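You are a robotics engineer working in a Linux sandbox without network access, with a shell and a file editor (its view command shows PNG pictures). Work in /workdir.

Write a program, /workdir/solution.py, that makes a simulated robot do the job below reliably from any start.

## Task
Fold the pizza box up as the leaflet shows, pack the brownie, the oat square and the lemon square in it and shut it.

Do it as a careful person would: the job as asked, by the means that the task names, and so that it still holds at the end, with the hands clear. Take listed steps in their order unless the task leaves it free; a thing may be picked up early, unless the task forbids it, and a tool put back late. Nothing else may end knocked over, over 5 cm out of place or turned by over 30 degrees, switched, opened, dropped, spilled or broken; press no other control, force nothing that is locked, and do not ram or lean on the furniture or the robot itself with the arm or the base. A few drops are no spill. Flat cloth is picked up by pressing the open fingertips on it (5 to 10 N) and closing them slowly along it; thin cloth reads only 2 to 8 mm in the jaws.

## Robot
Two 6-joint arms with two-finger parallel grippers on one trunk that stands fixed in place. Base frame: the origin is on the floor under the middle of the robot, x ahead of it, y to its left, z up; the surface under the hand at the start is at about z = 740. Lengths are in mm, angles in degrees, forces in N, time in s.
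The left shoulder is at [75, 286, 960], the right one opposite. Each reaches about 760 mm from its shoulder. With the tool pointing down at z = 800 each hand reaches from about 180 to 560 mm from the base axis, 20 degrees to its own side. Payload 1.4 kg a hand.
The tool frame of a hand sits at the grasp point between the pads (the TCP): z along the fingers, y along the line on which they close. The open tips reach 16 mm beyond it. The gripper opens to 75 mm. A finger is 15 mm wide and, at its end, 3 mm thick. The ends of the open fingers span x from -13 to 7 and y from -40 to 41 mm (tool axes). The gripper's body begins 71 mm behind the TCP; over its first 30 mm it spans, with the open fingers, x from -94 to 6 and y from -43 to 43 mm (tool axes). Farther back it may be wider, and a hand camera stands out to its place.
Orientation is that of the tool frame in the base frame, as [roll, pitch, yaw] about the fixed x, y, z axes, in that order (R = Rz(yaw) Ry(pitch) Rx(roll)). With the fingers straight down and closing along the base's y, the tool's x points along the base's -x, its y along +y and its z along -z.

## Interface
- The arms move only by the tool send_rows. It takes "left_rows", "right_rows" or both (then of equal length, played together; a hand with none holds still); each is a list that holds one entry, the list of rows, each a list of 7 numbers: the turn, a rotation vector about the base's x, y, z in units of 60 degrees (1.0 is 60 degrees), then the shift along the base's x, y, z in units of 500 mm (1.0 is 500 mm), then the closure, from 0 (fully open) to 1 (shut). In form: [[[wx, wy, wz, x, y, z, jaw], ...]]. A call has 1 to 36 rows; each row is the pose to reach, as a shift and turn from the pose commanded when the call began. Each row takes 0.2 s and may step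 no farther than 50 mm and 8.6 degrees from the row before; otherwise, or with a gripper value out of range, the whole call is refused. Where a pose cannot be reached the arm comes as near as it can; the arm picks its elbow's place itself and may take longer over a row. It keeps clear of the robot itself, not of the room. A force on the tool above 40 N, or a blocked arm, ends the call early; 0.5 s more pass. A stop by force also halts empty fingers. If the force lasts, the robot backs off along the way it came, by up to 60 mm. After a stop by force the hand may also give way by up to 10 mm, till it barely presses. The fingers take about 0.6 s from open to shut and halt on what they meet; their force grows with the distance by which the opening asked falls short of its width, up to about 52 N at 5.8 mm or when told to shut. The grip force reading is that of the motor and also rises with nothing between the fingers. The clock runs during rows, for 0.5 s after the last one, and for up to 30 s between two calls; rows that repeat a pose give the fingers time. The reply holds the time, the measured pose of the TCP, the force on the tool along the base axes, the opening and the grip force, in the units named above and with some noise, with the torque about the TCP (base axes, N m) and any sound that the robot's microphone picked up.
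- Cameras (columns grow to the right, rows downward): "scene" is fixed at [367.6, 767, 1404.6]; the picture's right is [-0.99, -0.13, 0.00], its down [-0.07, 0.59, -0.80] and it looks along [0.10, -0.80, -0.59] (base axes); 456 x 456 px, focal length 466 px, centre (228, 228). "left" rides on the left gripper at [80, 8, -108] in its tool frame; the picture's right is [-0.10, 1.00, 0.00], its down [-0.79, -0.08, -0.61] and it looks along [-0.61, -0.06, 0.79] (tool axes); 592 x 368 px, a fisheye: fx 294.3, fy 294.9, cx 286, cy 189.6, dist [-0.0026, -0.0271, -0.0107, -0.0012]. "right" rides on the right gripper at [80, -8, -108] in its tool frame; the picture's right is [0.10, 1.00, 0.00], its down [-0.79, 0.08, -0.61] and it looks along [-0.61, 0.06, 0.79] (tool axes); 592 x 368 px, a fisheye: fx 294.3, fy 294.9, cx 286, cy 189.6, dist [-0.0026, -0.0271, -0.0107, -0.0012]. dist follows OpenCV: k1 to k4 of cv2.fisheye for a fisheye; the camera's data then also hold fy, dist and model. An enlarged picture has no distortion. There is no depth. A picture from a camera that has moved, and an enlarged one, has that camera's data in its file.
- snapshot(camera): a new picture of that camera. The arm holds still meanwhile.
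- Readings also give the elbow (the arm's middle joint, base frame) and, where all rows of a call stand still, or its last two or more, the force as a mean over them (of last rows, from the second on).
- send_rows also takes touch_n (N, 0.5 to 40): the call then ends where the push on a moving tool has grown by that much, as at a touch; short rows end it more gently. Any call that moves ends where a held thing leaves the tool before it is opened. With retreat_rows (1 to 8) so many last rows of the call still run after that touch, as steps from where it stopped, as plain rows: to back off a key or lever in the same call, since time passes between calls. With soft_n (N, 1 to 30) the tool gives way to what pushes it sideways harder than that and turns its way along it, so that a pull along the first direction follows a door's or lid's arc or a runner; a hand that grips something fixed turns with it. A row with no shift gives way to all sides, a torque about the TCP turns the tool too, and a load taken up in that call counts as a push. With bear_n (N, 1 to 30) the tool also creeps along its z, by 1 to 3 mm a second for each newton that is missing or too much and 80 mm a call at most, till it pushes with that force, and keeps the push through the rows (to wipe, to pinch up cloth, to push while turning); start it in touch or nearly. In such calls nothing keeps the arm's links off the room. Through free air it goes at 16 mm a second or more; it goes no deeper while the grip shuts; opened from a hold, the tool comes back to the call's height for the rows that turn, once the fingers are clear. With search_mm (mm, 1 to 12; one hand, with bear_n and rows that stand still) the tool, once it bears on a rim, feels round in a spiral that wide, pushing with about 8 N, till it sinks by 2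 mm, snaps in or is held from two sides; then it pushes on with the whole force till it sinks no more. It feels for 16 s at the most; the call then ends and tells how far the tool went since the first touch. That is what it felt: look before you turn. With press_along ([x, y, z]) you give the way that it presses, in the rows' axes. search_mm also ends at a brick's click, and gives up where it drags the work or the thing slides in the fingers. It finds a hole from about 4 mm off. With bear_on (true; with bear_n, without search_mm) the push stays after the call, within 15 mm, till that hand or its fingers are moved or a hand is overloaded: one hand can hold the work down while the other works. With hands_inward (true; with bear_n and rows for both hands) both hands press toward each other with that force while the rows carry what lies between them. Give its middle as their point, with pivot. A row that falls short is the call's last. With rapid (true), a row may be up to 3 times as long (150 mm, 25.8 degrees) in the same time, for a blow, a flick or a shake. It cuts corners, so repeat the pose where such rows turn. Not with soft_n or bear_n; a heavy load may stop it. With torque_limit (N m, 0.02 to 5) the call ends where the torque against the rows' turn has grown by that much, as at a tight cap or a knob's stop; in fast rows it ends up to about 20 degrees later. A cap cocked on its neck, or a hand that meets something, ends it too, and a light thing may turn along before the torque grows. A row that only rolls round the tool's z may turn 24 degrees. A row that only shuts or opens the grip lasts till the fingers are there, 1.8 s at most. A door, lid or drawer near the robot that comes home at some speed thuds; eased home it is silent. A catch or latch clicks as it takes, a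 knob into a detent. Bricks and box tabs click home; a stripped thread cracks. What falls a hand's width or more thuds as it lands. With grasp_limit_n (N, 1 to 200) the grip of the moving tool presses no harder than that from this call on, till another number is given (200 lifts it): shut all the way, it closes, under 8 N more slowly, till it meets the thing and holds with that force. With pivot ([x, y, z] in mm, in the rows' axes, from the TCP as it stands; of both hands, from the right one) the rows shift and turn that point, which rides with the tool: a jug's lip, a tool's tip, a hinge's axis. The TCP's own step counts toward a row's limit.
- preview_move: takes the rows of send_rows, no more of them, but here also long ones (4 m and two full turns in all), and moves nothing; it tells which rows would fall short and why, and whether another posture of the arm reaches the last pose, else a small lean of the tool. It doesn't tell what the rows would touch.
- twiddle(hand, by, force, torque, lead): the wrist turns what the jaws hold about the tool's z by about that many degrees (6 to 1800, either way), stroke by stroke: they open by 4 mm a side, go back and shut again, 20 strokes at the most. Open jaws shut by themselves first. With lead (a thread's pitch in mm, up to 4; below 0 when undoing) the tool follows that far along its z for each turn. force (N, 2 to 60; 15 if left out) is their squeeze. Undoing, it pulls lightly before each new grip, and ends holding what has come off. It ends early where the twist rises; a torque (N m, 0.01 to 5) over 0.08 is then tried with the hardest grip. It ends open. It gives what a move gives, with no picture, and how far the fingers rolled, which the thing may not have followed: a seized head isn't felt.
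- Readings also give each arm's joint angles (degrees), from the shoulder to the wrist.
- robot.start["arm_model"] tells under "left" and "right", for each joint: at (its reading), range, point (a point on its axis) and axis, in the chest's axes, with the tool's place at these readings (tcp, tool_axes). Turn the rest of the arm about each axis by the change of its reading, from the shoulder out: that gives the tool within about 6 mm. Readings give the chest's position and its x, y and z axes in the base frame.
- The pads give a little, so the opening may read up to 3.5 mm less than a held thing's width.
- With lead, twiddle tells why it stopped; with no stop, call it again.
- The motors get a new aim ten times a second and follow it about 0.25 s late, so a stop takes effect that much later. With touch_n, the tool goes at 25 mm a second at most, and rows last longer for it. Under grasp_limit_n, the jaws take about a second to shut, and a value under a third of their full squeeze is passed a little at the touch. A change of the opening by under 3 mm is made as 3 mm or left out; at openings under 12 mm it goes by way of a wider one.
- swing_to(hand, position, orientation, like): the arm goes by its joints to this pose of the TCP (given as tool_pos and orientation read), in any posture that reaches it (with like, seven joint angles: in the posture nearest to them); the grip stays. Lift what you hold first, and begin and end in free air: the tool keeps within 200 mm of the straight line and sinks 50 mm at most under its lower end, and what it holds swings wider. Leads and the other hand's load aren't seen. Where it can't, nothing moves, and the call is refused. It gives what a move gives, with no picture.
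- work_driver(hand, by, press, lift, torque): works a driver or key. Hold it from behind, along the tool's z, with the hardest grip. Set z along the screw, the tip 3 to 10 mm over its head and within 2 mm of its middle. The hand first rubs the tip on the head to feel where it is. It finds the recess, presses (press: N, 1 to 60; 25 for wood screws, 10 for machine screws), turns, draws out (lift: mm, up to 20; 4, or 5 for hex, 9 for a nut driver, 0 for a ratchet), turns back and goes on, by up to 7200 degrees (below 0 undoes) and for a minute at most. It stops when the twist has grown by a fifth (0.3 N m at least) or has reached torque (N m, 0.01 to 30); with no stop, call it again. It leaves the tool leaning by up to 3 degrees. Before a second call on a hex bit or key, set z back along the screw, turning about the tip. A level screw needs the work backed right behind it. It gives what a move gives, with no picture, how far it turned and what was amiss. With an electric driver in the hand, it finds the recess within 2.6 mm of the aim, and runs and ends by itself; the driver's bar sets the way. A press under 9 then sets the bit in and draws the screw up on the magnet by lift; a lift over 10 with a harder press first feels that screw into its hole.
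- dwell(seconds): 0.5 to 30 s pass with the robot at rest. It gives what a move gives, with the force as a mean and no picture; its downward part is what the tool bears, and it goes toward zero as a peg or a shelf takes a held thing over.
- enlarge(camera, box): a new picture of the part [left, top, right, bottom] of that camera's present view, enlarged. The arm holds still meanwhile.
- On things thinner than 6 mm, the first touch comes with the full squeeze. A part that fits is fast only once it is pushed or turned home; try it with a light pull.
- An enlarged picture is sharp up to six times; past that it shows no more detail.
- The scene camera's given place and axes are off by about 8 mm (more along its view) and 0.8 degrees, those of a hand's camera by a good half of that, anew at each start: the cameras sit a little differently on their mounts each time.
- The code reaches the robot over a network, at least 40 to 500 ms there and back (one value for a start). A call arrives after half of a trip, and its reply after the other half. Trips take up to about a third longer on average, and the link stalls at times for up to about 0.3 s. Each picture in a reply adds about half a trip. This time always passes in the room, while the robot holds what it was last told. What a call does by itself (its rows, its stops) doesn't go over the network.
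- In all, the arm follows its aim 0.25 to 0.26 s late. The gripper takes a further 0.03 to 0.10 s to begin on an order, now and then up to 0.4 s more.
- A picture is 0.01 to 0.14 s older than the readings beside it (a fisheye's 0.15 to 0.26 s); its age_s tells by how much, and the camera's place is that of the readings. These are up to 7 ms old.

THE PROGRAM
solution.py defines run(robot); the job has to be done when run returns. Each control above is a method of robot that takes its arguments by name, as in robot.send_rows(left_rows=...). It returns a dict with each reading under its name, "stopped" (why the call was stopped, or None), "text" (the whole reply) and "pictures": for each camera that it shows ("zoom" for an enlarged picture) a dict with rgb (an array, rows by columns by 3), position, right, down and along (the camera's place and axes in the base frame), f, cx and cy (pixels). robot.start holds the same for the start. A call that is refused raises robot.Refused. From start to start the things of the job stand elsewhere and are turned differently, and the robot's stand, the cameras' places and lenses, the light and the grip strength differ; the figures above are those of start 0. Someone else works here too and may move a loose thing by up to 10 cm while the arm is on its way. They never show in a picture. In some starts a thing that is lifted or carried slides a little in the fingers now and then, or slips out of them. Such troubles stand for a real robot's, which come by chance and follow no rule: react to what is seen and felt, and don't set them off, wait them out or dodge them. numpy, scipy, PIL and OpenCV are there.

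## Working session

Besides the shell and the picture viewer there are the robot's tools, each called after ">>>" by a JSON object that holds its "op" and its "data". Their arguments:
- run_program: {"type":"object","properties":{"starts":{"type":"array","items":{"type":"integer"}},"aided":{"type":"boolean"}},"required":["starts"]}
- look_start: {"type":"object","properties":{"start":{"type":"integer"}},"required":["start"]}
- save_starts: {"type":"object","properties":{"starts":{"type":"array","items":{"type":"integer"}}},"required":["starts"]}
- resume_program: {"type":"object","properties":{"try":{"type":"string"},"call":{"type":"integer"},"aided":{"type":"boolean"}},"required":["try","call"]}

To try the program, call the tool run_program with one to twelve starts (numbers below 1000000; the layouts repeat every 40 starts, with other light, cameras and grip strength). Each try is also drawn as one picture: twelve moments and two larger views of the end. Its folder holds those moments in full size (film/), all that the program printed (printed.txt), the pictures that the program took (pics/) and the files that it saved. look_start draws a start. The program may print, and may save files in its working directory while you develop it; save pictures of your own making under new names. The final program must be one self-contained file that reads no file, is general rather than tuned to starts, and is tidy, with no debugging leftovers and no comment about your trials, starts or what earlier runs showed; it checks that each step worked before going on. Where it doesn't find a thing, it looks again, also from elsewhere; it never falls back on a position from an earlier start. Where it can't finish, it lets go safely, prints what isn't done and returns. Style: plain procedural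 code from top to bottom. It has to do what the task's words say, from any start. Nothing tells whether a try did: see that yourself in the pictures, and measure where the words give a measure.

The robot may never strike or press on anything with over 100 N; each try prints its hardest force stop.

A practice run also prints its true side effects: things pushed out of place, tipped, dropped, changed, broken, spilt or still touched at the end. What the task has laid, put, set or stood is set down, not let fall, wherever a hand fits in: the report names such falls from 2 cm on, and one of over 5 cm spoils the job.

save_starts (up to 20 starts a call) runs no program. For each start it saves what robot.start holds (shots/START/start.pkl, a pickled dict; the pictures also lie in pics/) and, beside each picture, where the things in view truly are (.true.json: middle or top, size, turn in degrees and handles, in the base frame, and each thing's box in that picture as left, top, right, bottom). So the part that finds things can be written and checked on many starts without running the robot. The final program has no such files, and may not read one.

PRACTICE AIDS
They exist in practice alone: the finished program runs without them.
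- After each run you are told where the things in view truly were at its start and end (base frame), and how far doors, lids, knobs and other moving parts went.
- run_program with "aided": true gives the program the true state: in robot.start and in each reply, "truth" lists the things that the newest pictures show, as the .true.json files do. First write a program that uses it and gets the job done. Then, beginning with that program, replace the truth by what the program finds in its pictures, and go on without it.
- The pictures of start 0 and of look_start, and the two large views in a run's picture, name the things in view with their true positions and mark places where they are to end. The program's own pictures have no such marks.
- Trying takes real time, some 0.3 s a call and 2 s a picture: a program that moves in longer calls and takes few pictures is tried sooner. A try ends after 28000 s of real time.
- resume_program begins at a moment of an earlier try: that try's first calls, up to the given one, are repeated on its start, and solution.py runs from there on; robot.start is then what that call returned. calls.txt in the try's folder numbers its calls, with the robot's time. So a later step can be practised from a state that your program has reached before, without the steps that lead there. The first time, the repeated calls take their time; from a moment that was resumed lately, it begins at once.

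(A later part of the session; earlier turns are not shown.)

```bash
cd /workdir && cat src/f_pack.py src/g_run.py
```

```text
# ---------------------------------------------------------------- the back wall and the lid

LID = [{'back wall': a, 'lid': b} for a in range(0, 91, 6) for b in range(0, 93, 4) if a / 5 <= b < 2 * a + 5]
OPEN_LID = [k for k in LID if sum(k.values()) < 80]
WINGS = {s: name + ' lid wing' for s, name in SIDE.items()}


def along(a):
    return np.array([0, cosd(a), sind(a)])


def lid_point(back, lid, r):
    return np.array([0, 81.6, 1.5]) + 47.3 * along(back) + r * along(back + lid)


def lid_angle():
    return S['angles']['back wall'] + S['angles']['lid']


def peg(back, lid, x, push=0, gap=0):
    """For the right hand: its shut fingers reach in from the side and lie against the lid's outer face."""
    inward = along(back + lid + 90)
    slope, yaw = np.interp(back + lid, [40, 80, 163], [10, 0, 50]), np.interp(back + lid, [50, 95], [15, 0])
    R = turn(UP, -yaw) @ leaning(0, 90 - slope, 90)
    edge = (72 - x) * (R[:, 2] @ inward / R[0, 2] + 0.3 * abs(R[:, 1] @ inward)) + 7 * abs(R[:, 0] @ inward)
    return pose(lid_point(back, lid, 112) + x * X_AXIS - (max(4, edge) + 1.5 + gap) * inward, R, 0, F=push * inward)


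def peg_sweep(back, lid, end, x):
    totals = np.linspace(back + lid, end, 9)
    backs = np.minimum(back + 0.9 * (totals - totals[0]), 90)
    return [peg(a, total - a, x, min((total - totals[0]) / 30, 2)) for a, total in zip(backs, totals)]


def clamp(tip, w=0, up=0, press=0, n=0):
    """For the left hand: the front wall is in its jaws, and the box is tipped up about its front edge."""
    hinge = np.array([0, -83, 0])
    return pose(hinge + turn(X_AXIS, tip) @ ([-14, -78.2, 32] - hinge) + up * UP, leaning(tip, -28), w, F=-press * UP, n=n)


def plan_raise():
    plans, sweep = [], peg_sweep(23, 18, 118, 45)
    for s, hand in SIDE.items():
        pegs = sided(s, [shifted(sweep[0], 58 * X_AXIS)] + sweep)
        clamps = sided(s, [clamp(0, 30, 70), clamp(0, 30), clamp(0, n=5), clamp(22, press=2), clamp(0, press=5), clamp(0, 30, n=3)])
        (score, B), (holding, H) = merit(hand, pegs), merit(OTHER[hand], clamps)
        score = min(score, holding, on_table([0, -90, 0]), 30)
        if score > 0:
            score = min(score, apart(B, H[2:4]).min() - 15)
        plans.append((score, hand, pegs, clamps))
    return best_of(plans)


def sweep_lid(hand, pegs, clamps):
    """Tip the box so that a hand gets under the lid, and swing the lid past the upright and back."""
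    holder = OTHER[hand]
    park(hand)
    approach(holder, clamps[0])
    work(holder, clamps[1:3], grasp_limit_n=200)
    if not 6 < opening(holder) < 13:
        raise Setback('the front wall is not in the jaws')
    work(holder, clamps[3:4], swing=4)
    travel(hand, on_box(pegs)[0])
    work(hand, pegs[1:2])
    work(holder, clamps[4:5], swing=4)
    for i in range(2, len(pegs), 2):
        work(hand, pegs[i:i + 2])
        if norm(pushing(hand)) > 8:
            break
    work(hand, [dict(k, F=0 * UP) for k in pegs[i::-1]])
    work(holder, [clamps[5], clamps[0]])
    S['angles'].update({'back wall': 44, 'lid': 6})


def raise_lid(ideal):
    for n in range(4):
        attempt(sweep_lid, *arrange(ideal, plan_raise))
        look([OPEN_LID], slanted(25))
        if lid_angle() > 41.5 - n:
            return
    raise Unfinished('the lid does not stay up')


def lid_path(totals):
    """How back wall and lid share these angles, and the force on the wings that takes them there.

    The box is light. It stays in its place because the wrists turn the lid along till it is upright,
    and because the hands then push down along it.
    """
    def sag(a, b):
        lid = 7.3 * cosd(a + b) - 0.7 * sind(a + b)
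        return np.array([lid + 4.7 * cosd(a), 0.6 * lid])

    rest, backs, path = np.array([S['angles']['back wall'], S['angles']['lid']]), np.arange(0, 89, 0.25), []
    for total in totals:
        folds, shove = np.array([backs, total - backs]), np.interp(total, [62, 80, 108, 132], [0, 4, 4, 0])
        moments = [[6.5], [10.5]] * (np.minimum(folds - (rest + sag(*rest))[:, None], 0.4 * folds + 10) + sag(*folds))
        moments += np.interp(total, [min(rest.sum(), 54), 55, 84, 104], [0, -50, -50, 70])
        push = (moments[1] - 20 * shove) / 114
        i = abs(moments[0] - moments[1] - 47.3 * (push * cosd(folds[1]) - shove * sind(folds[1]))).argmin()
        path.append((*folds[:, i], push[i] * along(total + 90) - shove * along(total)))
    return path


def on_wing(s, tilt, lean, w, wing, back, lid, force=0, gap=0):
    """The outer finger against a wing's edge or face, with the push that holds the wing at this angle."""
    depth = 37.8 * sind(min(wing, 90)) - 21
    by_edge, by_tip = 37.8 * cosd(wing) - 21 * np.tan(np.radians(lean)), depth * cosd(wing) / sind(wing)
    push = max(wing - min(S['angles'][WINGS[s]], 61), 0) / np.interp(by_tip - by_edge, [-2, 2], [8, 5.1])
    tip = lid_point(back, lid, 114) + depth * along(back + lid + 90) + s * (74 + max(by_edge, by_tip) + gap) * X_AXIS
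    return pose(tip, leaning(tilt, s * lean, 90), w, (0, -s * w / 2, 14), force / 2 - s * push * X_AXIS, 1)


def drawn_back(hand, k):
    """The way back along the fingers, as far as the arm reaches."""
    way = [shifted(k, -by * k['R'][:, 2], F=0 * UP, n=8) for by in (8, 20, 35, 50, 70)]
    return [way[0], way[max(np.cumprod(backward(hand, *tool_poses(way))[1] > 1).sum() - 1, 0)]]


def wing_way(s, lean, first, last, path):
    """Come to a wing, squeeze it in and swing the lid down by it, with the hand tilted so far at first and at last.

    The inner finger leans away from the lid's flap, passes round it and ends on top of the lid, where it does the pushing.
    """
    back, lid, rest = (S['angles'][name] for name in ('back wall', 'lid', WINGS[s]))
    away, start = min(back + lid + 6, 62), min(back + lid, 83)
    beside = dict(on_wing(s, away, 18, 36, rest, back, lid, gap=14), n=0)
    stages = np.array([(away, 18, rest), (away, 18, (rest + 76) / 2), (away, 18, 76), (first, lean, 96)])
    way = [on_wing(s, tilt, leant, 36, wing, back, lid) for tilt, leant, wing in np.array(
        [np.interp(range(-3, 25), [0, 4, 8, 20], column) for column in stages.T]).T]
    for a, b, force in path:
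        tilt = np.interp(a + b, [start, 84, 92, 155], [first, *[min(first + 1.15 * (84 - start), 80)] * 2, last])
        snug = 19.5 / max(-cosd(a + b - tilt), 0.1) / sind(lean)
        w = np.interp(a + b - tilt, [min(back + lid - first + 8, 40), 48, 115, 140], [36, 66, 66, min(snug, 66)])
        way.append(on_wing(s, tilt, lean, w, 96, a, b, force))
    return [shifted(beside, 45 * along(away + 90)), beside], way + way[-1:] * 4


def plan_wings():
    options, path = {hand: [] for hand in HANDS}, lid_path(np.linspace(lid_angle(), 158.5, 44))
    for (s, hand), lean, first, last in product(SIDE.items(), (58, 50), (33, 42), (18, 0)):
        coming, way = wing_way(s, lean, first, last, path)
        score, B = merit(hand, coming + way[3::8] + [shifted(way[-1], -70 * way[-1]['R'][:, 2], F=0 * UP)])
        options[hand].append((min(score, 30) - (58 - lean) / 2 - (first - 15 - last) / 6, B, (coming, way)))
    (a, A, left), (b, B, right) = best_of(options['left']), best_of(options['right'])
    gap = min(apart(A[i], B[i]).min() for i in range(3, 11)) if min(a, b) > 0 else 0
    return min(a, b, gap, on_table([0, -130, 0]), max(190 - S['place'][0][1], 5)), {'left': left, 'right': right}


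def swing_lid(least, ways):
    """Both hands squeeze the wings in and take the lid down by them, till they rub inside the side walls."""
    for hand in HANDS:
        park(hand)
    for hand in HANDS:
        approach(hand, ways[hand][0][0])
    move_hands({hand: on_box(ways[hand][0][1:]) for hand in HANDS}, grasp_limit_n=10)
    more = least
    for i in range(0, len(ways['left'][1]), 4):
        step = {hand: on_box([dict(k, F=k['F'] - s * more * X_AXIS) for k in ways[hand][1][i:i + 4]]) for s, hand in SIDE.items()}
        move_hands(step)
        left, right = (to_box(step[hand][-1]['p']) - to_box(touching(hand)) for hand in HANDS)
        astray, slipped = max(abs(left[2]), abs(right[2]), abs(right[0] - left[0])) > 20, right[0] - left[0] > 13
        if (i > 4 and astray) or (24 < i < 56 and slipped):
            break
        more = np.clip(more + 0.15 * (left[0] - right[0]) * (i > 4), least, 5)
    else:
        S['angles'].update({'back wall': 89, 'lid': 71})
    move_hands({hand: drawn_back(hand, way[-1]) for hand, way in step.items()})


def plan_press():
    """How one hand presses on the lid, and how the other gets at the lid's flap, if that stands too far out."""
    plans, edge, pointing = [], LEANS[:, :, 0], LEANS[:, :, 2]
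    on_lid = lid_point(S['angles']['back wall'], S['angles']['lid'], 112) + 9 * UP
    for s, hand in SIDE.items():
        presses = holds(OTHER[hand], [on_lid - 14 * s * X_AXIS], 12, LEANS[(pointing[:, 2] < -0.85) & (s * pointing[:, 0] > 0)])
        clear, press = best_hold(presses, arm_now(hand) + 999 * UP)
        plans.append((clear / 99, hand, [], press))
        score, spots, turns, _, _ = holds(hand, [(10 * s, -88, 67)], 0, LEANS[(pointing[:, 1] > 0.4) & (edge[:, 1] > -0.3)])
        for i in (-score).argsort()[:30 * (S['angles']['lid flap'] < 100)]:
            at = pose(spots[i], turns[i], 0)
            nudge = [shifted(at, [0, -12, 32]), at, shifted(at, [0, 17, -2], F=np.array([0, 1.3, 1]), n=6), shifted(at, 4 * Y_AXIS, n=4)]
            ease, B = merit(hand, nudge)
            if ease > 0:
                clear, press = best_hold(presses, np.vstack([B, B + 20 * UP, B[:1] - 45 * UP]))
                plans.append((min(score[i], ease, clear, 22) * (1 + turns[i, 1, 2] / 4), hand, nudge, press))
    score, *plan = best_of(plans)
    if score < 0:
        raise Unfinished('the arms do not reach the lid')
    return plan


def press_lid(hand, nudge, press):
    """One hand presses the lid down. If need be, the other holds its flap in, so that this passes behind the front wall."""
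    def pressing(total, force):
        return dict(press, p=lid_point(89, total - 89, 112) + [press['p'][0], 0, 2], F=-force * UP, n=4)

    def down_to(total):
        return to_box(fingertips(holder))[2] < pressing(total, 0)['p'][2]

    holder = OTHER[hand]
    for each in HANDS:
        park(each)
    if nudge:
        travel(hand, on_box(nudge)[0])
    approach(holder, shifted(press, 45 * UP))
    work(holder, [press, pressing(lid_angle(), 3)], grasp_limit_n=20)
    for force in np.arange(3.5, 14, 1.5):
        if not down_to(158):
            work(holder, [pressing(159, force)])
    if nudge:
        work(holder, [pressing(max(lid_angle(), 159), 2.5)])
        work(hand, nudge[1:3], wait=1)
    for force in (7, 11):
        if not down_to(169):
            work(holder, [pressing(171, force)])
    if nudge:
        work(hand, [nudge[3], nudge[0]])
    if down_to(169):
        work(holder, [dict(pressing(180, 13), n=8)], wait=3)
        S['angles'].update({'back wall': 89, 'lid': 91})
    lift_off(holder, 60)
    park(holder)


def shut_lid(ideal):
    rest, squeezes = {wing: max(S['angles'][wing], 52) for wing in WINGS.values()}, cycle([-1, -2, 0])
    for _ in range(8):
        pressed = lid_angle() > 130
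        if pressed:
            attempt(press_lid, *plan_press())
        else:
            attempt(swing_lid, next(squeezes), *arrange(ideal, plan_wings))
        look([[dict(k, **{wing: 89 if sum(k.values()) > 130 else rest[wing] for wing in rest})
               for k in LID if pressed or sum(k.values()) < 170],
              [{'lid flap': angle} for angle in [S['angles']['lid flap']] + [45, 20] * bool(pressed)]], slanted(40, range(180, 361, 30)))
        if S['angles']['lid flap'] < 60 and lid_angle() > 172:
            raise Unfinished("the lid's flap is bent outward")
        if pressed and lid_angle() > 175:
            return
    raise Unfinished('the lid does not stay shut')


# ---------------------------------------------------------------- the cakes

CAKE = 42.0
CAKE_SPOTS = [(0, -22), (-36, 32), (36, 32)]
# The colours of the cakes' tops: the least red, and the least and most blue.
CAKE_TINTS = {'brownie': (0.22, -0.29, 0.14), 'oat square': (0.19, -0.57, -0.21), 'lemon square': (0.08, -1.24, -0.4)}


def squareness(view, P):
    """For each turn, how much each point of a level grid looks like the middle of a cake's top; and whether it is seen.

    Such a top is mottled, has the colour of one of the cakes, and has four straight edges round it.
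    """
    eye = camera(view)
    U = project(view['lens'], eye, P)
    tint = cv2.remap(view['tint'], U.astype('f4'), None, cv2.INTER_LINEAR).astype('f4')
    seen = in_picture(U) & ~behind_arms(view['arms'], eye[0], P.reshape(-1, 3)).reshape(U.shape[:2])
    seen = cv2.blur(seen.astype('f4'), (27, 27)) > 0.9
    shades = cv2.GaussianBlur(tint[..., :2] + tint[..., 2:], (0, 0), 1)
    xx, xy, yy = (cv2.Sobel(shades, -1, a, 2 - a) / 4 for a in range(3))
    specks = cv2.blur(np.clip((-(xx + yy) / 2 - 1.2 * np.hypot((xx - yy) / 2, xy)) / 0.005 - 0.7, 0, 1).max(2), (11, 11))
    mottle = np.prod([np.roll(specks, shift, (0, 1)) for shift in product((-5, 5), repeat=2)], 0) ** 0.25
    red, blue = cv2.split(cv2.blur(tint[..., :2], (4, 4)))
    even = np.max([cv2.blur(((red > least) & (low < blue) & (blue < high)).astype('f4'), (21, 21))
                   for least, low, high in CAKE_TINTS.values()], 0)
    inside = cv2.blur(cv2.dilate(np.clip(6 * even - 4.3, 0, 1) * np.clip(10 * mottle, 0, 1), np.ones((5, 5))), (5, 5))
    scores, middle = [], (len(P) - 1) / 2
    for yaw in range(0, 90, 6):
        M, sides = cv2.getRotationMatrix2D((middle, middle), -yaw, 1), 1
        turned = cv2.warpAffine(tint * np.float32([2, 1.5, 1]), M, seen.shape, borderMode=cv2.BORDER_REPLICATE)
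        slopes = [(v * v).sum(2) for v in np.gradient(turned, axis=(0, 1))]
        for axis, kernel in enumerate(((22, 2), (2, 22))):
            change = cv2.blur(np.maximum(slopes[axis] - 5 * slopes[1 - axis], 0) / (sum(slopes) + 0.015 ** 2), kernel) + 0.03
            sides = sides * np.roll(change, 15, axis) * np.roll(change, -15, axis)
        scores.append(cv2.warpAffine(sides ** 0.25, M, seen.shape, flags=cv2.INTER_LINEAR | cv2.WARP_INVERSE_MAP))
    return seen * inside * np.array(scores), seen


def cakes_in(views, middle, radius, heights):
    """The cakes round a spot whose tops are at one of these heights: the middle of each top and its turn, surest first."""
    axis, scores, found = np.arange(-radius, radius + 1, 1.5), [], []
    P = np.array([np.dstack(np.meshgrid(middle[0] + axis, middle[1] + axis, [TABLE + z], indexing='ij')) for z in heights])
    if not views:
        return []
    for level in P:
        score, seen = (sum(part) for part in zip(*[squareness(view, level) for view in views]))
        scores.append(score / np.maximum(seen, min(len(views), 1.5)))
    yaws, scores = 6 * np.argmax(scores, 1), np.max(scores, 1)
    while scores.max() > 0.3:
        best = np.unravel_index(scores.argmax(), scores.shape)
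        found.append((P[best], yaws[best]))
        scores[norm((P - P[best])[..., :2]) < 36] = 0
    return found


def views_on(hand, target, radius, count):
    """Pictures of a spot from different sides."""
    points = target + radius * turn(UP, np.arange(0, 360, 15)) @ X_AXIS
    attempt(park, OTHER[hand])
    Q, origins, seen = viewpoints(hand, target, 190 + 0.7 * radius, points)
    p, R = forward(hand, Q)
    eyes, score, views = p + R @ S['cameras'][hand][1][0], seen.mean(1) - 0.02 * abs(off_by(origins, [UP]) - 22), []
    for _ in range(min(count, len(Q))):
        best = (score - 0.1 * abs(Q - S[hand]['aim']).max(1)).argmax()
        attempt(lambda: views.append(go_and_see(hand, Q[best])))
        score -= np.exp(-norm(eyes - eyes[best]) / 90)
    return views


def in_box(p):
    return abs(to_box(p)[:2]).max() < 75


def loose_cakes(offset):
    """The cakes on the board or on the table, to the right of the box."""
    middle = np.array([430, min(S['place'][0][1] - 300, -160), TABLE + 31]) + offset
    cakes = cakes_in(views_on('right', middle, 200 - norm(offset) / 2, 4), middle, 290, (31, 19))
    return [cake for cake in cakes if not in_box(cake[0])]


def packed_cakes(hand):
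    """Where the cakes are that can be seen in the box, on its floor or on one another."""
    cakes = cakes_in(views_on(hand, from_box([0, 0, 22]), 60, 2), S['place'][0], 110, (22, 41))
    return [to_box(p)[:2] for p, _ in cakes if in_box(p)]


def cake_spot():
    """A free spot on the box's floor or, if there is none, on top of another cake."""
    spots = np.array(CAKE_SPOTS + list(product(range(-42, 43, 14), range(-22, 39, 6))), float)
    for other in S['packed'][:2]:
        spots = spots[(abs(spots - other) > [50, 49]).any(1)]
    return (spots[0], 5.5) if len(spots) else (np.clip(S['packed'][0], [-42, -22], [42, 38]), 24.5)


def plan_cake(cake, cakes):
    plans, local, (spot, z) = [(-99,)], to_box(cake[0] - 15.5 * UP), cake_spot()
    others = np.array([to_box(p) for p, _ in cakes if p is not cake[0]] + [999 * UP])
    for (s, hand), pitch, quarter in product(SIDE.items(), (0, 7, 15, 25, 35, 45), range(4)):
        spin, level = cake[1] - yaw_of(S['place'][1]) + 90 * quarter, leaning(0, s * pitch, 90 + 90 * s)
        held, halfway = turn(UP, spin) @ level, turn(UP, ((spin + 180) % 360 - 180) / 2) @ level
        gate, low = np.array([np.clip(local[0], -125, 125), spot[1], 75]), 53 if abs(local[0]) > 170 else 75
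        taking = [pose(local + 50 * UP, held, 75), pose(local + 8 * UP, held, 70), pose(local, held, 70)]
        carrying = [pose([*local[:2], low], held, 0), pose([*(local + gate)[:2] / 2, low], halfway, 0), pose(gate, level, 0),
                    pose([*spot, 73], level, 0), pose([*spot, z], level, 0)]
        way = [shifted(k, (47.5 - local[2]) * UP) for k in taking] + [shifted(k, 8 * UP, w=CAKE) for k in carrying]
        Q, margin, _, aimed = reach(hand, on_box(taking + carrying))
        gap = min(norm(others - local - 15.5 * UP - 38 * side * held[:, 1]).min() for side in SIDE) - 30
        score = min(4 * margin.min(), leeway(hand, aimed), 3 * gap, merit(hand, way, ())[0], 30)
        peek = pose(local + 55 * UP, turn(UP, spin) @ leaning(0, s * min(pitch, 15), 90 + 90 * s), 75)
        plans.append((score - 99 * (abs(np.diff(Q[:, 5])).max() > 2) - abs(pitch - 22) / 5 - 2 * abs(Q[0, 5] - Q[-1, 5]),
                      hand, cake, peek, taking, carrying))
    return best_of(plans)


def holding_cake(hand):
    return CAKE - 12 < opening(hand) < CAKE + 7


def carry(hand, way, **options):
    if holding_cake(hand):
        work(hand, way, **options)
    if not holding_cake(hand):
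        raise Setback('no cake is in the jaws')


def lower(hand, low):
    """Lower a cake in small steps till it rests, for it may have slid down in the fingers. Gives the last waypoint."""
    lags = []
    for up in (19, 14, 10, 6.5, 3, 0):
        step = shifted(low, up * UP, n=2 * bool(lags))
        carry(hand, [step])
        lags.append(to_box(fingertips(hand))[2] - step['p'][2])
        if lags[-1] > min(lags) + 3.5:
            break
    return step


def pack_cake(hand, cake, peek, taking, carrying):
    """Take a cake with a light grip and set it down in the box. If the way there is barred, set it down where it was."""
    park(OTHER[hand])
    travel(hand, on_box([peek if merit(hand, [peek], ())[0] > 10 else taking[0]])[0], wait=1)
    shifts = [(p - cake[0]) @ S['place'][1] for p, yaw in cakes_in([snapshot(hand)], cake[0], 60, [cake[0][2] - TABLE])
              if norm(p - cake[0]) < 14 and abs((yaw - cake[1] + 45) % 90 - 45) < 15]
    if not shifts and all(norm(p - cake[0]) > 8 for p in S['doubted']):
        S['doubted'].append(cake[0])
        raise Setback('the cake has moved')
    taking = [shifted(k, sum(shifts)) for k in taking]
    work(hand, taking)
    work(hand, [dict(taking[-1], w=0, n=2)], grasp_limit_n=4, wait=6)
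    try:
        carry(hand, carrying[:-1], wait=1)
        glance(hand)
        resting = lower(hand, carrying[-1])
    except Setback:
        if holding_cake(hand):
            p, R = forward(hand, S[hand]['aim'])
            work(hand, [pose([*to_box(p + R @ TIP)[:2], 75], S['place'][1].T @ R, 0), shifted(taking[0], 10 * UP, w=0)])
            lower(hand, dict(taking[-1], w=0))
        raise
    S['packed'].insert(0, resting['p'][:2])
    work(hand, [dict(resting, w=55, n=3), dict(carrying[-2], w=55)])


def pack_cakes(ideal):
    S['packed'], S['doubted'], seen, laid = [], [], [], 0
    for n, offset in enumerate(np.array([(0, 0, 0), (0, 0, 0), (-110, 90, 0), (0, 0, 0), (130, 0, 0), (-60, -130, 0)] * 2)):
        cakes = loose_cakes(offset)[:3 - min(laid, len(seen))]
        cakes.sort(key=lambda cake: norm(cake[0] - S['place'][0]))
        look([OPEN_LID], slanted(25))
        if not cakes and len(S['packed']) >= 3 and n > 1:
            return
        for i, cake in enumerate(cakes):
            if not attempt(pack_cake, *arrange(ideal, plan_cake, cake, cakes[i:])):
                break
            laid += 1
        seen = packed_cakes(HANDS[n % 2 - 1])
        if min(laid, len(seen)) >= 3:
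            return look([OPEN_LID], slanted(25))
        S['packed'] = seen + [p for p in S['packed'] if all(norm(p - other) > 25 for other in seen)]
    raise Unfinished('only %d of the cakes are seen in the box' % len(seen))


# ---------------------------------------------------------------- the job

def station(x, nearest, farthest=1000, sideways=(60, 150), yaw=-90):
    """A good place for the box: about x ahead of the robot, and within these distances of the table's edge."""
    return np.clip(x, S['edge'] + nearest, S['edge'] + farthest), np.clip(S['place'][0][1], *sideways), yaw


def fold_sides():
    for name in SIDE.values():
        fold_flap(name + ' side', station(400, 140, 235))


def fold_ears():
    for sy, sx in product(SIDE, SIDE):
        fold_ear(sx, sy, station(400, 140, 240, (70, 130), -99))


def fold_front_wall():
    fold_front(station(400, 140, sideways=(100, 150)))


def fold_lid_flaps():
    for name in ('right lid wing', 'left lid wing', 'lid flap'):
        fold_flap(name, station(242, -20, sideways=(185, 250)))


STEPS = [('finding the box', survey), ('folding the sides up', fold_sides), ('folding the ears in', fold_ears),
         ('locking the front wall', fold_front_wall), ("creasing the lid's wings and flap", fold_lid_flaps),
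         ('raising the back wall and the lid', lambda: raise_lid(station(365, 100))),
         ('packing the cakes', lambda: pack_cakes(station(365, 100))),
         ('shutting the lid', lambda: shut_lid(station(365, 150)))]


def run(robot):
    S.update(robot=robot, reply=robot.start, errors={hand: ERRORS for hand in HANDS}, things=[], clicks=0, margin=6,
             angles={name: 0 for name in PANELS}, place=placed(360, 130, -90), alarm=0)
    for hand in HANDS:
        take_over(hand, 75)
    for n, (_, step) in enumerate(STEPS):
        try:
            step()
        except Unfinished as reason:
            print('Stopped because %s. Not done: %s.' % (reason, ', '.join(name for name, _ in STEPS[n:])))
            break
    recover()
    for hand in HANDS:
        attempt(park, hand)
```

```bash
cd /workdir && cat dev/dry.py; (timeout 300 python3 dev/dry.py -v 4-7 104 > tmp/dry104.txt 2>&1 &) ; timeout 300 python3 dev/dry.py -v 4-7 109 138 > tmp/dry109.txt 2>&1; fold -w 220 tmp/dry104.txt tmp/dry109.txt
```

```text
#!/usr/bin/env python3
# dry run of the whole job on layouts with an ideal robot: dry.py [-v] [first-last steps] layouts...
import os,sys,glob,pickle,time,traceback
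os.environ['OMP_NUM_THREADS']=os.environ['OPENBLAS_NUM_THREADS']='1'
exec(''.join(open(f).read() for f in sorted(glob.glob('/workdir/src/[a-y]_*.py'))))
LAY=pickle.load(open('/workdir/tmp/lay.pkl','rb'));args=sys.argv[1:];V='-v' in args;args=[a for a in args if a!='-v']
fm=lambda v:','.join(f'{x:.0f}' for x in v)
def wrap(name):
    def deco(f):
        old=globals()[name];globals()[name]=lambda *a,**k:f(old,*a,**k)
    return deco
OUT=[];T=[0];TAG=['']
def say(x): OUT.append(x)
def send(jobs,**k):
    for h,rows in jobs.items(): S[h].update(sent=rows[-1,:6],w=rows[-1,6]);T[0]+=(1+.2*len(rows))/len(jobs)
def true_joints(h): return S[h]['aim']
def fingertips(h): p,R=forward(h,S[h]['aim']);return p+R@TIP
def bend_strip(h,arc): arc and work(h,arc)
def pushing(h): return np.zeros(3)
def opening(h): return dict(tip_tray=2.5,roll_over=9,sweep_lid=9,holding_cake=41,drag=2.5,ratchet=38).get(sys._getframe(1).f_code.co_name,S[h]['w'])
@wrap('follow')
def _(old,jobs,*a,**k):
    for h,(Q,W,push) in jobs.items():
        B=balls(h,Q,np.array(W,float));a_=apart(B,arm_now(OTHER[h])).min();r=min(room(B).min(),off_body(h,aimed_balls(h,Q,np.array(W,float),push)).min())
        who=[f.name for f in traceback.extract_stack()[2:] if f.name not in('_','<lambda>','attempt','move','work','move_hands')][-2:]
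        if a_<12 or r<-7*("pack_cake" in who): say(f"?{'.'.join(who)}:{h[0]} room{r:.0f} apart{a_:.0f}")
    old(jobs,*a,**k)
def snapshot(h): T[0]+=1
def locate(v,choices): return np.float64(1),S['place'],{k:np.float64(a) for k,a in S['angles'].items()}
def glance(h): pass
def print(*a): say('!'+' '.join(map(str,a))+'@'+','.join(f'{f.name}:{f.lineno}' for f in traceback.extract_tb(a[-1].__traceback__)[1:-1]) if isinstance(a[-1],Exception) else str(a))
def recover(): pass
def swing_true(h): pass
@wrap('ratchet')
def _(old,h,g,*a): old(h,g,*a);S['angles'][TAG[0]]=44 if 'wing' not in TAG[0] else 10 if a[0]<5 else 55
@wrap('stroke')
def _(old,h,g,a,b,*c): old(h,g,a,b,*c);S["angles"][TAG[0]]=(103 if TAG[0]=="lid flap" and b>160 else .6*(b-16.5))
@wrap('sweep_ear')
def _(old,sx,sy,*a): old(sx,sy,*a);S['angles'][ear_name(sx,sy)]=87
@wrap('tip_tray')
def _(old,*a): old(*a);S['angles']['front wall']=15
@wrap('roll_over')
def _(old,*a): old(*a);S["angles"].update(LATCHED);S['clicks']+=2;S["clicks"]+=2
@wrap('drag')
def _(old,t): old(t);say('drag>'+fm(spot_of(S['place'])))
@wrap('arrange')
def _(old,ideal,planner,*a):
    if a and isinstance(a[0],str): TAG[0]=a[0]
    sc=[]
    def pl(*a):
        p=planner(*a);sc.append(p[0]);return p
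    try: p=old(ideal,pl,*a)
    except Unfinished: say(f'{planner.__name__} best {max(sc):.0f} of {len(sc)}');raise
    sc.append(max(sc) if len(sc)>=60 else sc[-1])
    if V or len(sc)>5 or sc[-1]<10: say(f"{planner.__name__[5:]}{'' if not a or isinstance(a[0],tuple) else a}:{p[0][0] if isinstance(p[0],str) else 'b'}{sc[-1]:.0f}/n{len(sc)}")
    return p
@wrap('press_lid')
def _(old,h,n,p): say('?nudge' if n else '');old(h,n,p)
@wrap('swing_lid')
def _(old,*a): old(*a);S['angles'].update({'back wall':87,'lid':71})
def cakes_in(v,m,r,h):
    C=sorted([(np.array([*L[n]['centre'][:2],771.]),L[n]['yaw']) for n in('brownie','oat square','lemon square')],key=lambda c:norm(c[0]-S['place'][0]))
    return [(from_box([*p,22]),0) for p in S['packed']] if r==110 else C[len(S['packed']):]
def world():
    b=L['pizza box'];S['place']=placed(*b['centre'][:2],b['yaw']);x,y=GRID[...,0],GRID[...,1]
    if 'carbon cartridge' in L: c=np.array(L['carbon cartridge']['centre'][:2])
    else:
        n,k=[(n,k) for n,k in(('mineral cartridge',85),('sediment cartridge',170)) if n in L][0];c=np.array(L[n]['centre'][:2])-[k,0]
    e=c[0]-164;S['edge']=max(e+5,166);c[1]=b['centre'][1]+float(os.environ['CY']) if 'CY' in os.environ else c[1];C=np.array([L[n]['centre'][:2] for n in('brownie','oat square','lemon square')]);u=np.linalg.svd(C-C.mean(0))[2][0];d=GRID[...,:2]-C.mean(0)
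    board=(abs(d@u)<138)&(abs(d@[-u[1],u[0]])<58);cart=np.min([np.hypot(x-c[0]-k,y-c[1]) for k in(0,85,170)],0)<21
    tall=((x>e+560)&(y<c[1]-290))|((x>e+390)&(abs(y-c[1])<50))
    S['things']=[(distances(board|cart|tall),772),(distances(cart|tall),845),(distances(tall|((x>S['edge']+(335 if S['edge']<182 else 370))&(abs(y-c[1])<50))),945),(distances(tall&(x>e+520)),1000)]
def real(s):
    st=pickle.load(open(sorted(glob.glob(f'/workdir/runs/07[4-9]_start{s}/state.pkl'))[-1],'rb'));S['edge']=st['edge']
    src=open('/workdir/src/d_look.py').read();body=src[src.index('    tall = np.roll'):src.index('def survey_poses')]
    exec('if 1:\n'+body,dict(globals(),taken=st['things'][0][0]==0,x=GRID[...,0],y=GRID[...,1]-S['place'][0][1]))
first,last=map(int,args.pop(0).split('-')) if '-' in args[0] else (1,9)
for s in map(int,args):
    L=LAY[s%40];st=pickle.load(open(f'/workdir/shots/{s%40}/start.pkl','rb'));OUT.clear();T[0]=0;t0=time.process_time()
    class Rb: Refused=KeyError
    S.clear();S.update(robot=Rb,reply=st,errors={h:ERRORS for h in HANDS},margin=6,clicks=0,angles={n:0 for n in PANELS})
    for h in HANDS: take_over(h,75)
    S['balance']={h:table_colour(st['pictures'][h]) for h in HANDS};S['cameras']={h:(v['lens'],v['mount']) for h in HANDS for v in[view_of(h,st['pictures'][h])]};world();s>=40 and real(s);say(f"[{s}] {fm(spot_of(S['place']))} e{S['edge']:.0f}")
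    if first>1: S['angles'].update({'left side':84,'right side':84})
    if first>2: S['angles'].update({n:87 for n in PANELS if 'ear' in n})
    if first>3: S['angles'].update(LATCHED)
    if first>4: S['angles'].update({'lid flap':103,'left lid wing':55,'right lid wing':55})
    if first>5: S['angles'].update({'back wall':36,'lid':11})
    try:
        for n,(name,step) in enumerate(STEPS):
            if first<=n<=last: say(f'|{n}');step()
    except Unfinished as e: say('UNFINISHED '+str(e))
    except Exception: say(traceback.format_exc()[-250:])
    sys.stdout.write(' '.join(OUT)+f' t{T[0]:.0f} cpu{time.process_time()-t0:.0f}\n');sys.stdout.flush()
[104] 378,63,-122 e164 |4 drag>242,140,-90 flap('right lid wing', 32, False, []):l20/n4 flap('right lid wing', 51, False, []):l21/n2 drag>257,140,-102 flap('left lid wing', 32, False, []):l21/n10 flap('left lid wing', 51
, False, []):l20/n2 drag>242,155,-90 flap('lid flap', 51, True, []):l18/n4 flap('lid flap', 51, True, []):l18/n2 flap('lid flap', 51, True, [('left', 1)]):l18/n2 flap('lid flap', 51, np.True_, [('left', 1), ('left', 1)])
:l11/n38 flap('lid flap', 51, np.True_, [('left', 1), ('left', 1)]):l11/n38 flap('lid flap', 51, np.True_, [('left', 1), ('left', 1)]):l11/n38 |5 drag>365,120,-90 raise:r19/n5 |6 cake:r17/n2 cake:r25/n2 cake:r26/n2 |7 dr
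ag>365,75,-90 wings:b14/n18  t682 cpu55
[109] 326,95,-100 e164 |4 drag>242,140,-90 flap('right lid wing', 32, False, []):l20/n4 flap('right lid wing', 51, False, []):l21/n2 drag>257,140,-102 flap('left lid wing', 32, False, []):l17/n10 flap('left lid wing', 51
, False, []):l15/n2 drag>242,155,-90 flap('lid flap', 51, True, []):l18/n4 flap('lid flap', 51, True, []):l18/n2 flap('lid flap', 51, True, [('left', 1)]):l18/n2 flap('lid flap', 51, np.True_, [('left', 1), ('left', 1)])
:l11/n37 flap('lid flap', 51, np.True_, [('left', 1), ('left', 1)]):l11/n37 flap('lid flap', 51, np.True_, [('left', 1), ('left', 1)]):l11/n37 |5 drag>365,105,-90 raise:r25/n10 |6 cake:r28/n2 cake:r28/n2 cake:r25/n2 |7 d
rag>365,60,-90 wings:b20/n18  t683 cpu51
[138] 446,228,-88 e276 |4 drag>256,228,-90 flap('right lid wing', 32, False, []):l24/n4 flap('right lid wing', 51, False, []):l21/n2 flap('left lid wing', 32, False, []):l24/n2 flap('left lid wing', 51, False, []):l21/n2
 flap('lid flap', 51, True, []):l18/n2 flap('lid flap', 51, True, []):l18/n2 flap('lid flap', 51, True, [('left', -1)]):l18/n2 flap('lid flap', 51, np.True_, [('left', -1), ('left', -1)]):l18/n2 flap('lid flap', 51, np.T
rue_, [('left', -1), ('left', -1)]):l18/n2 flap('lid flap', 51, np.True_, [('left', -1), ('left', -1)]):l18/n2 |5 drag>391,135,-90 raise:r25/n9 |6 cake:r29/n2 cake:r26/n2 cake:r27/n2 |7 drag>426,135,-90 wings:b17/n4  t66
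0 cpu18
```

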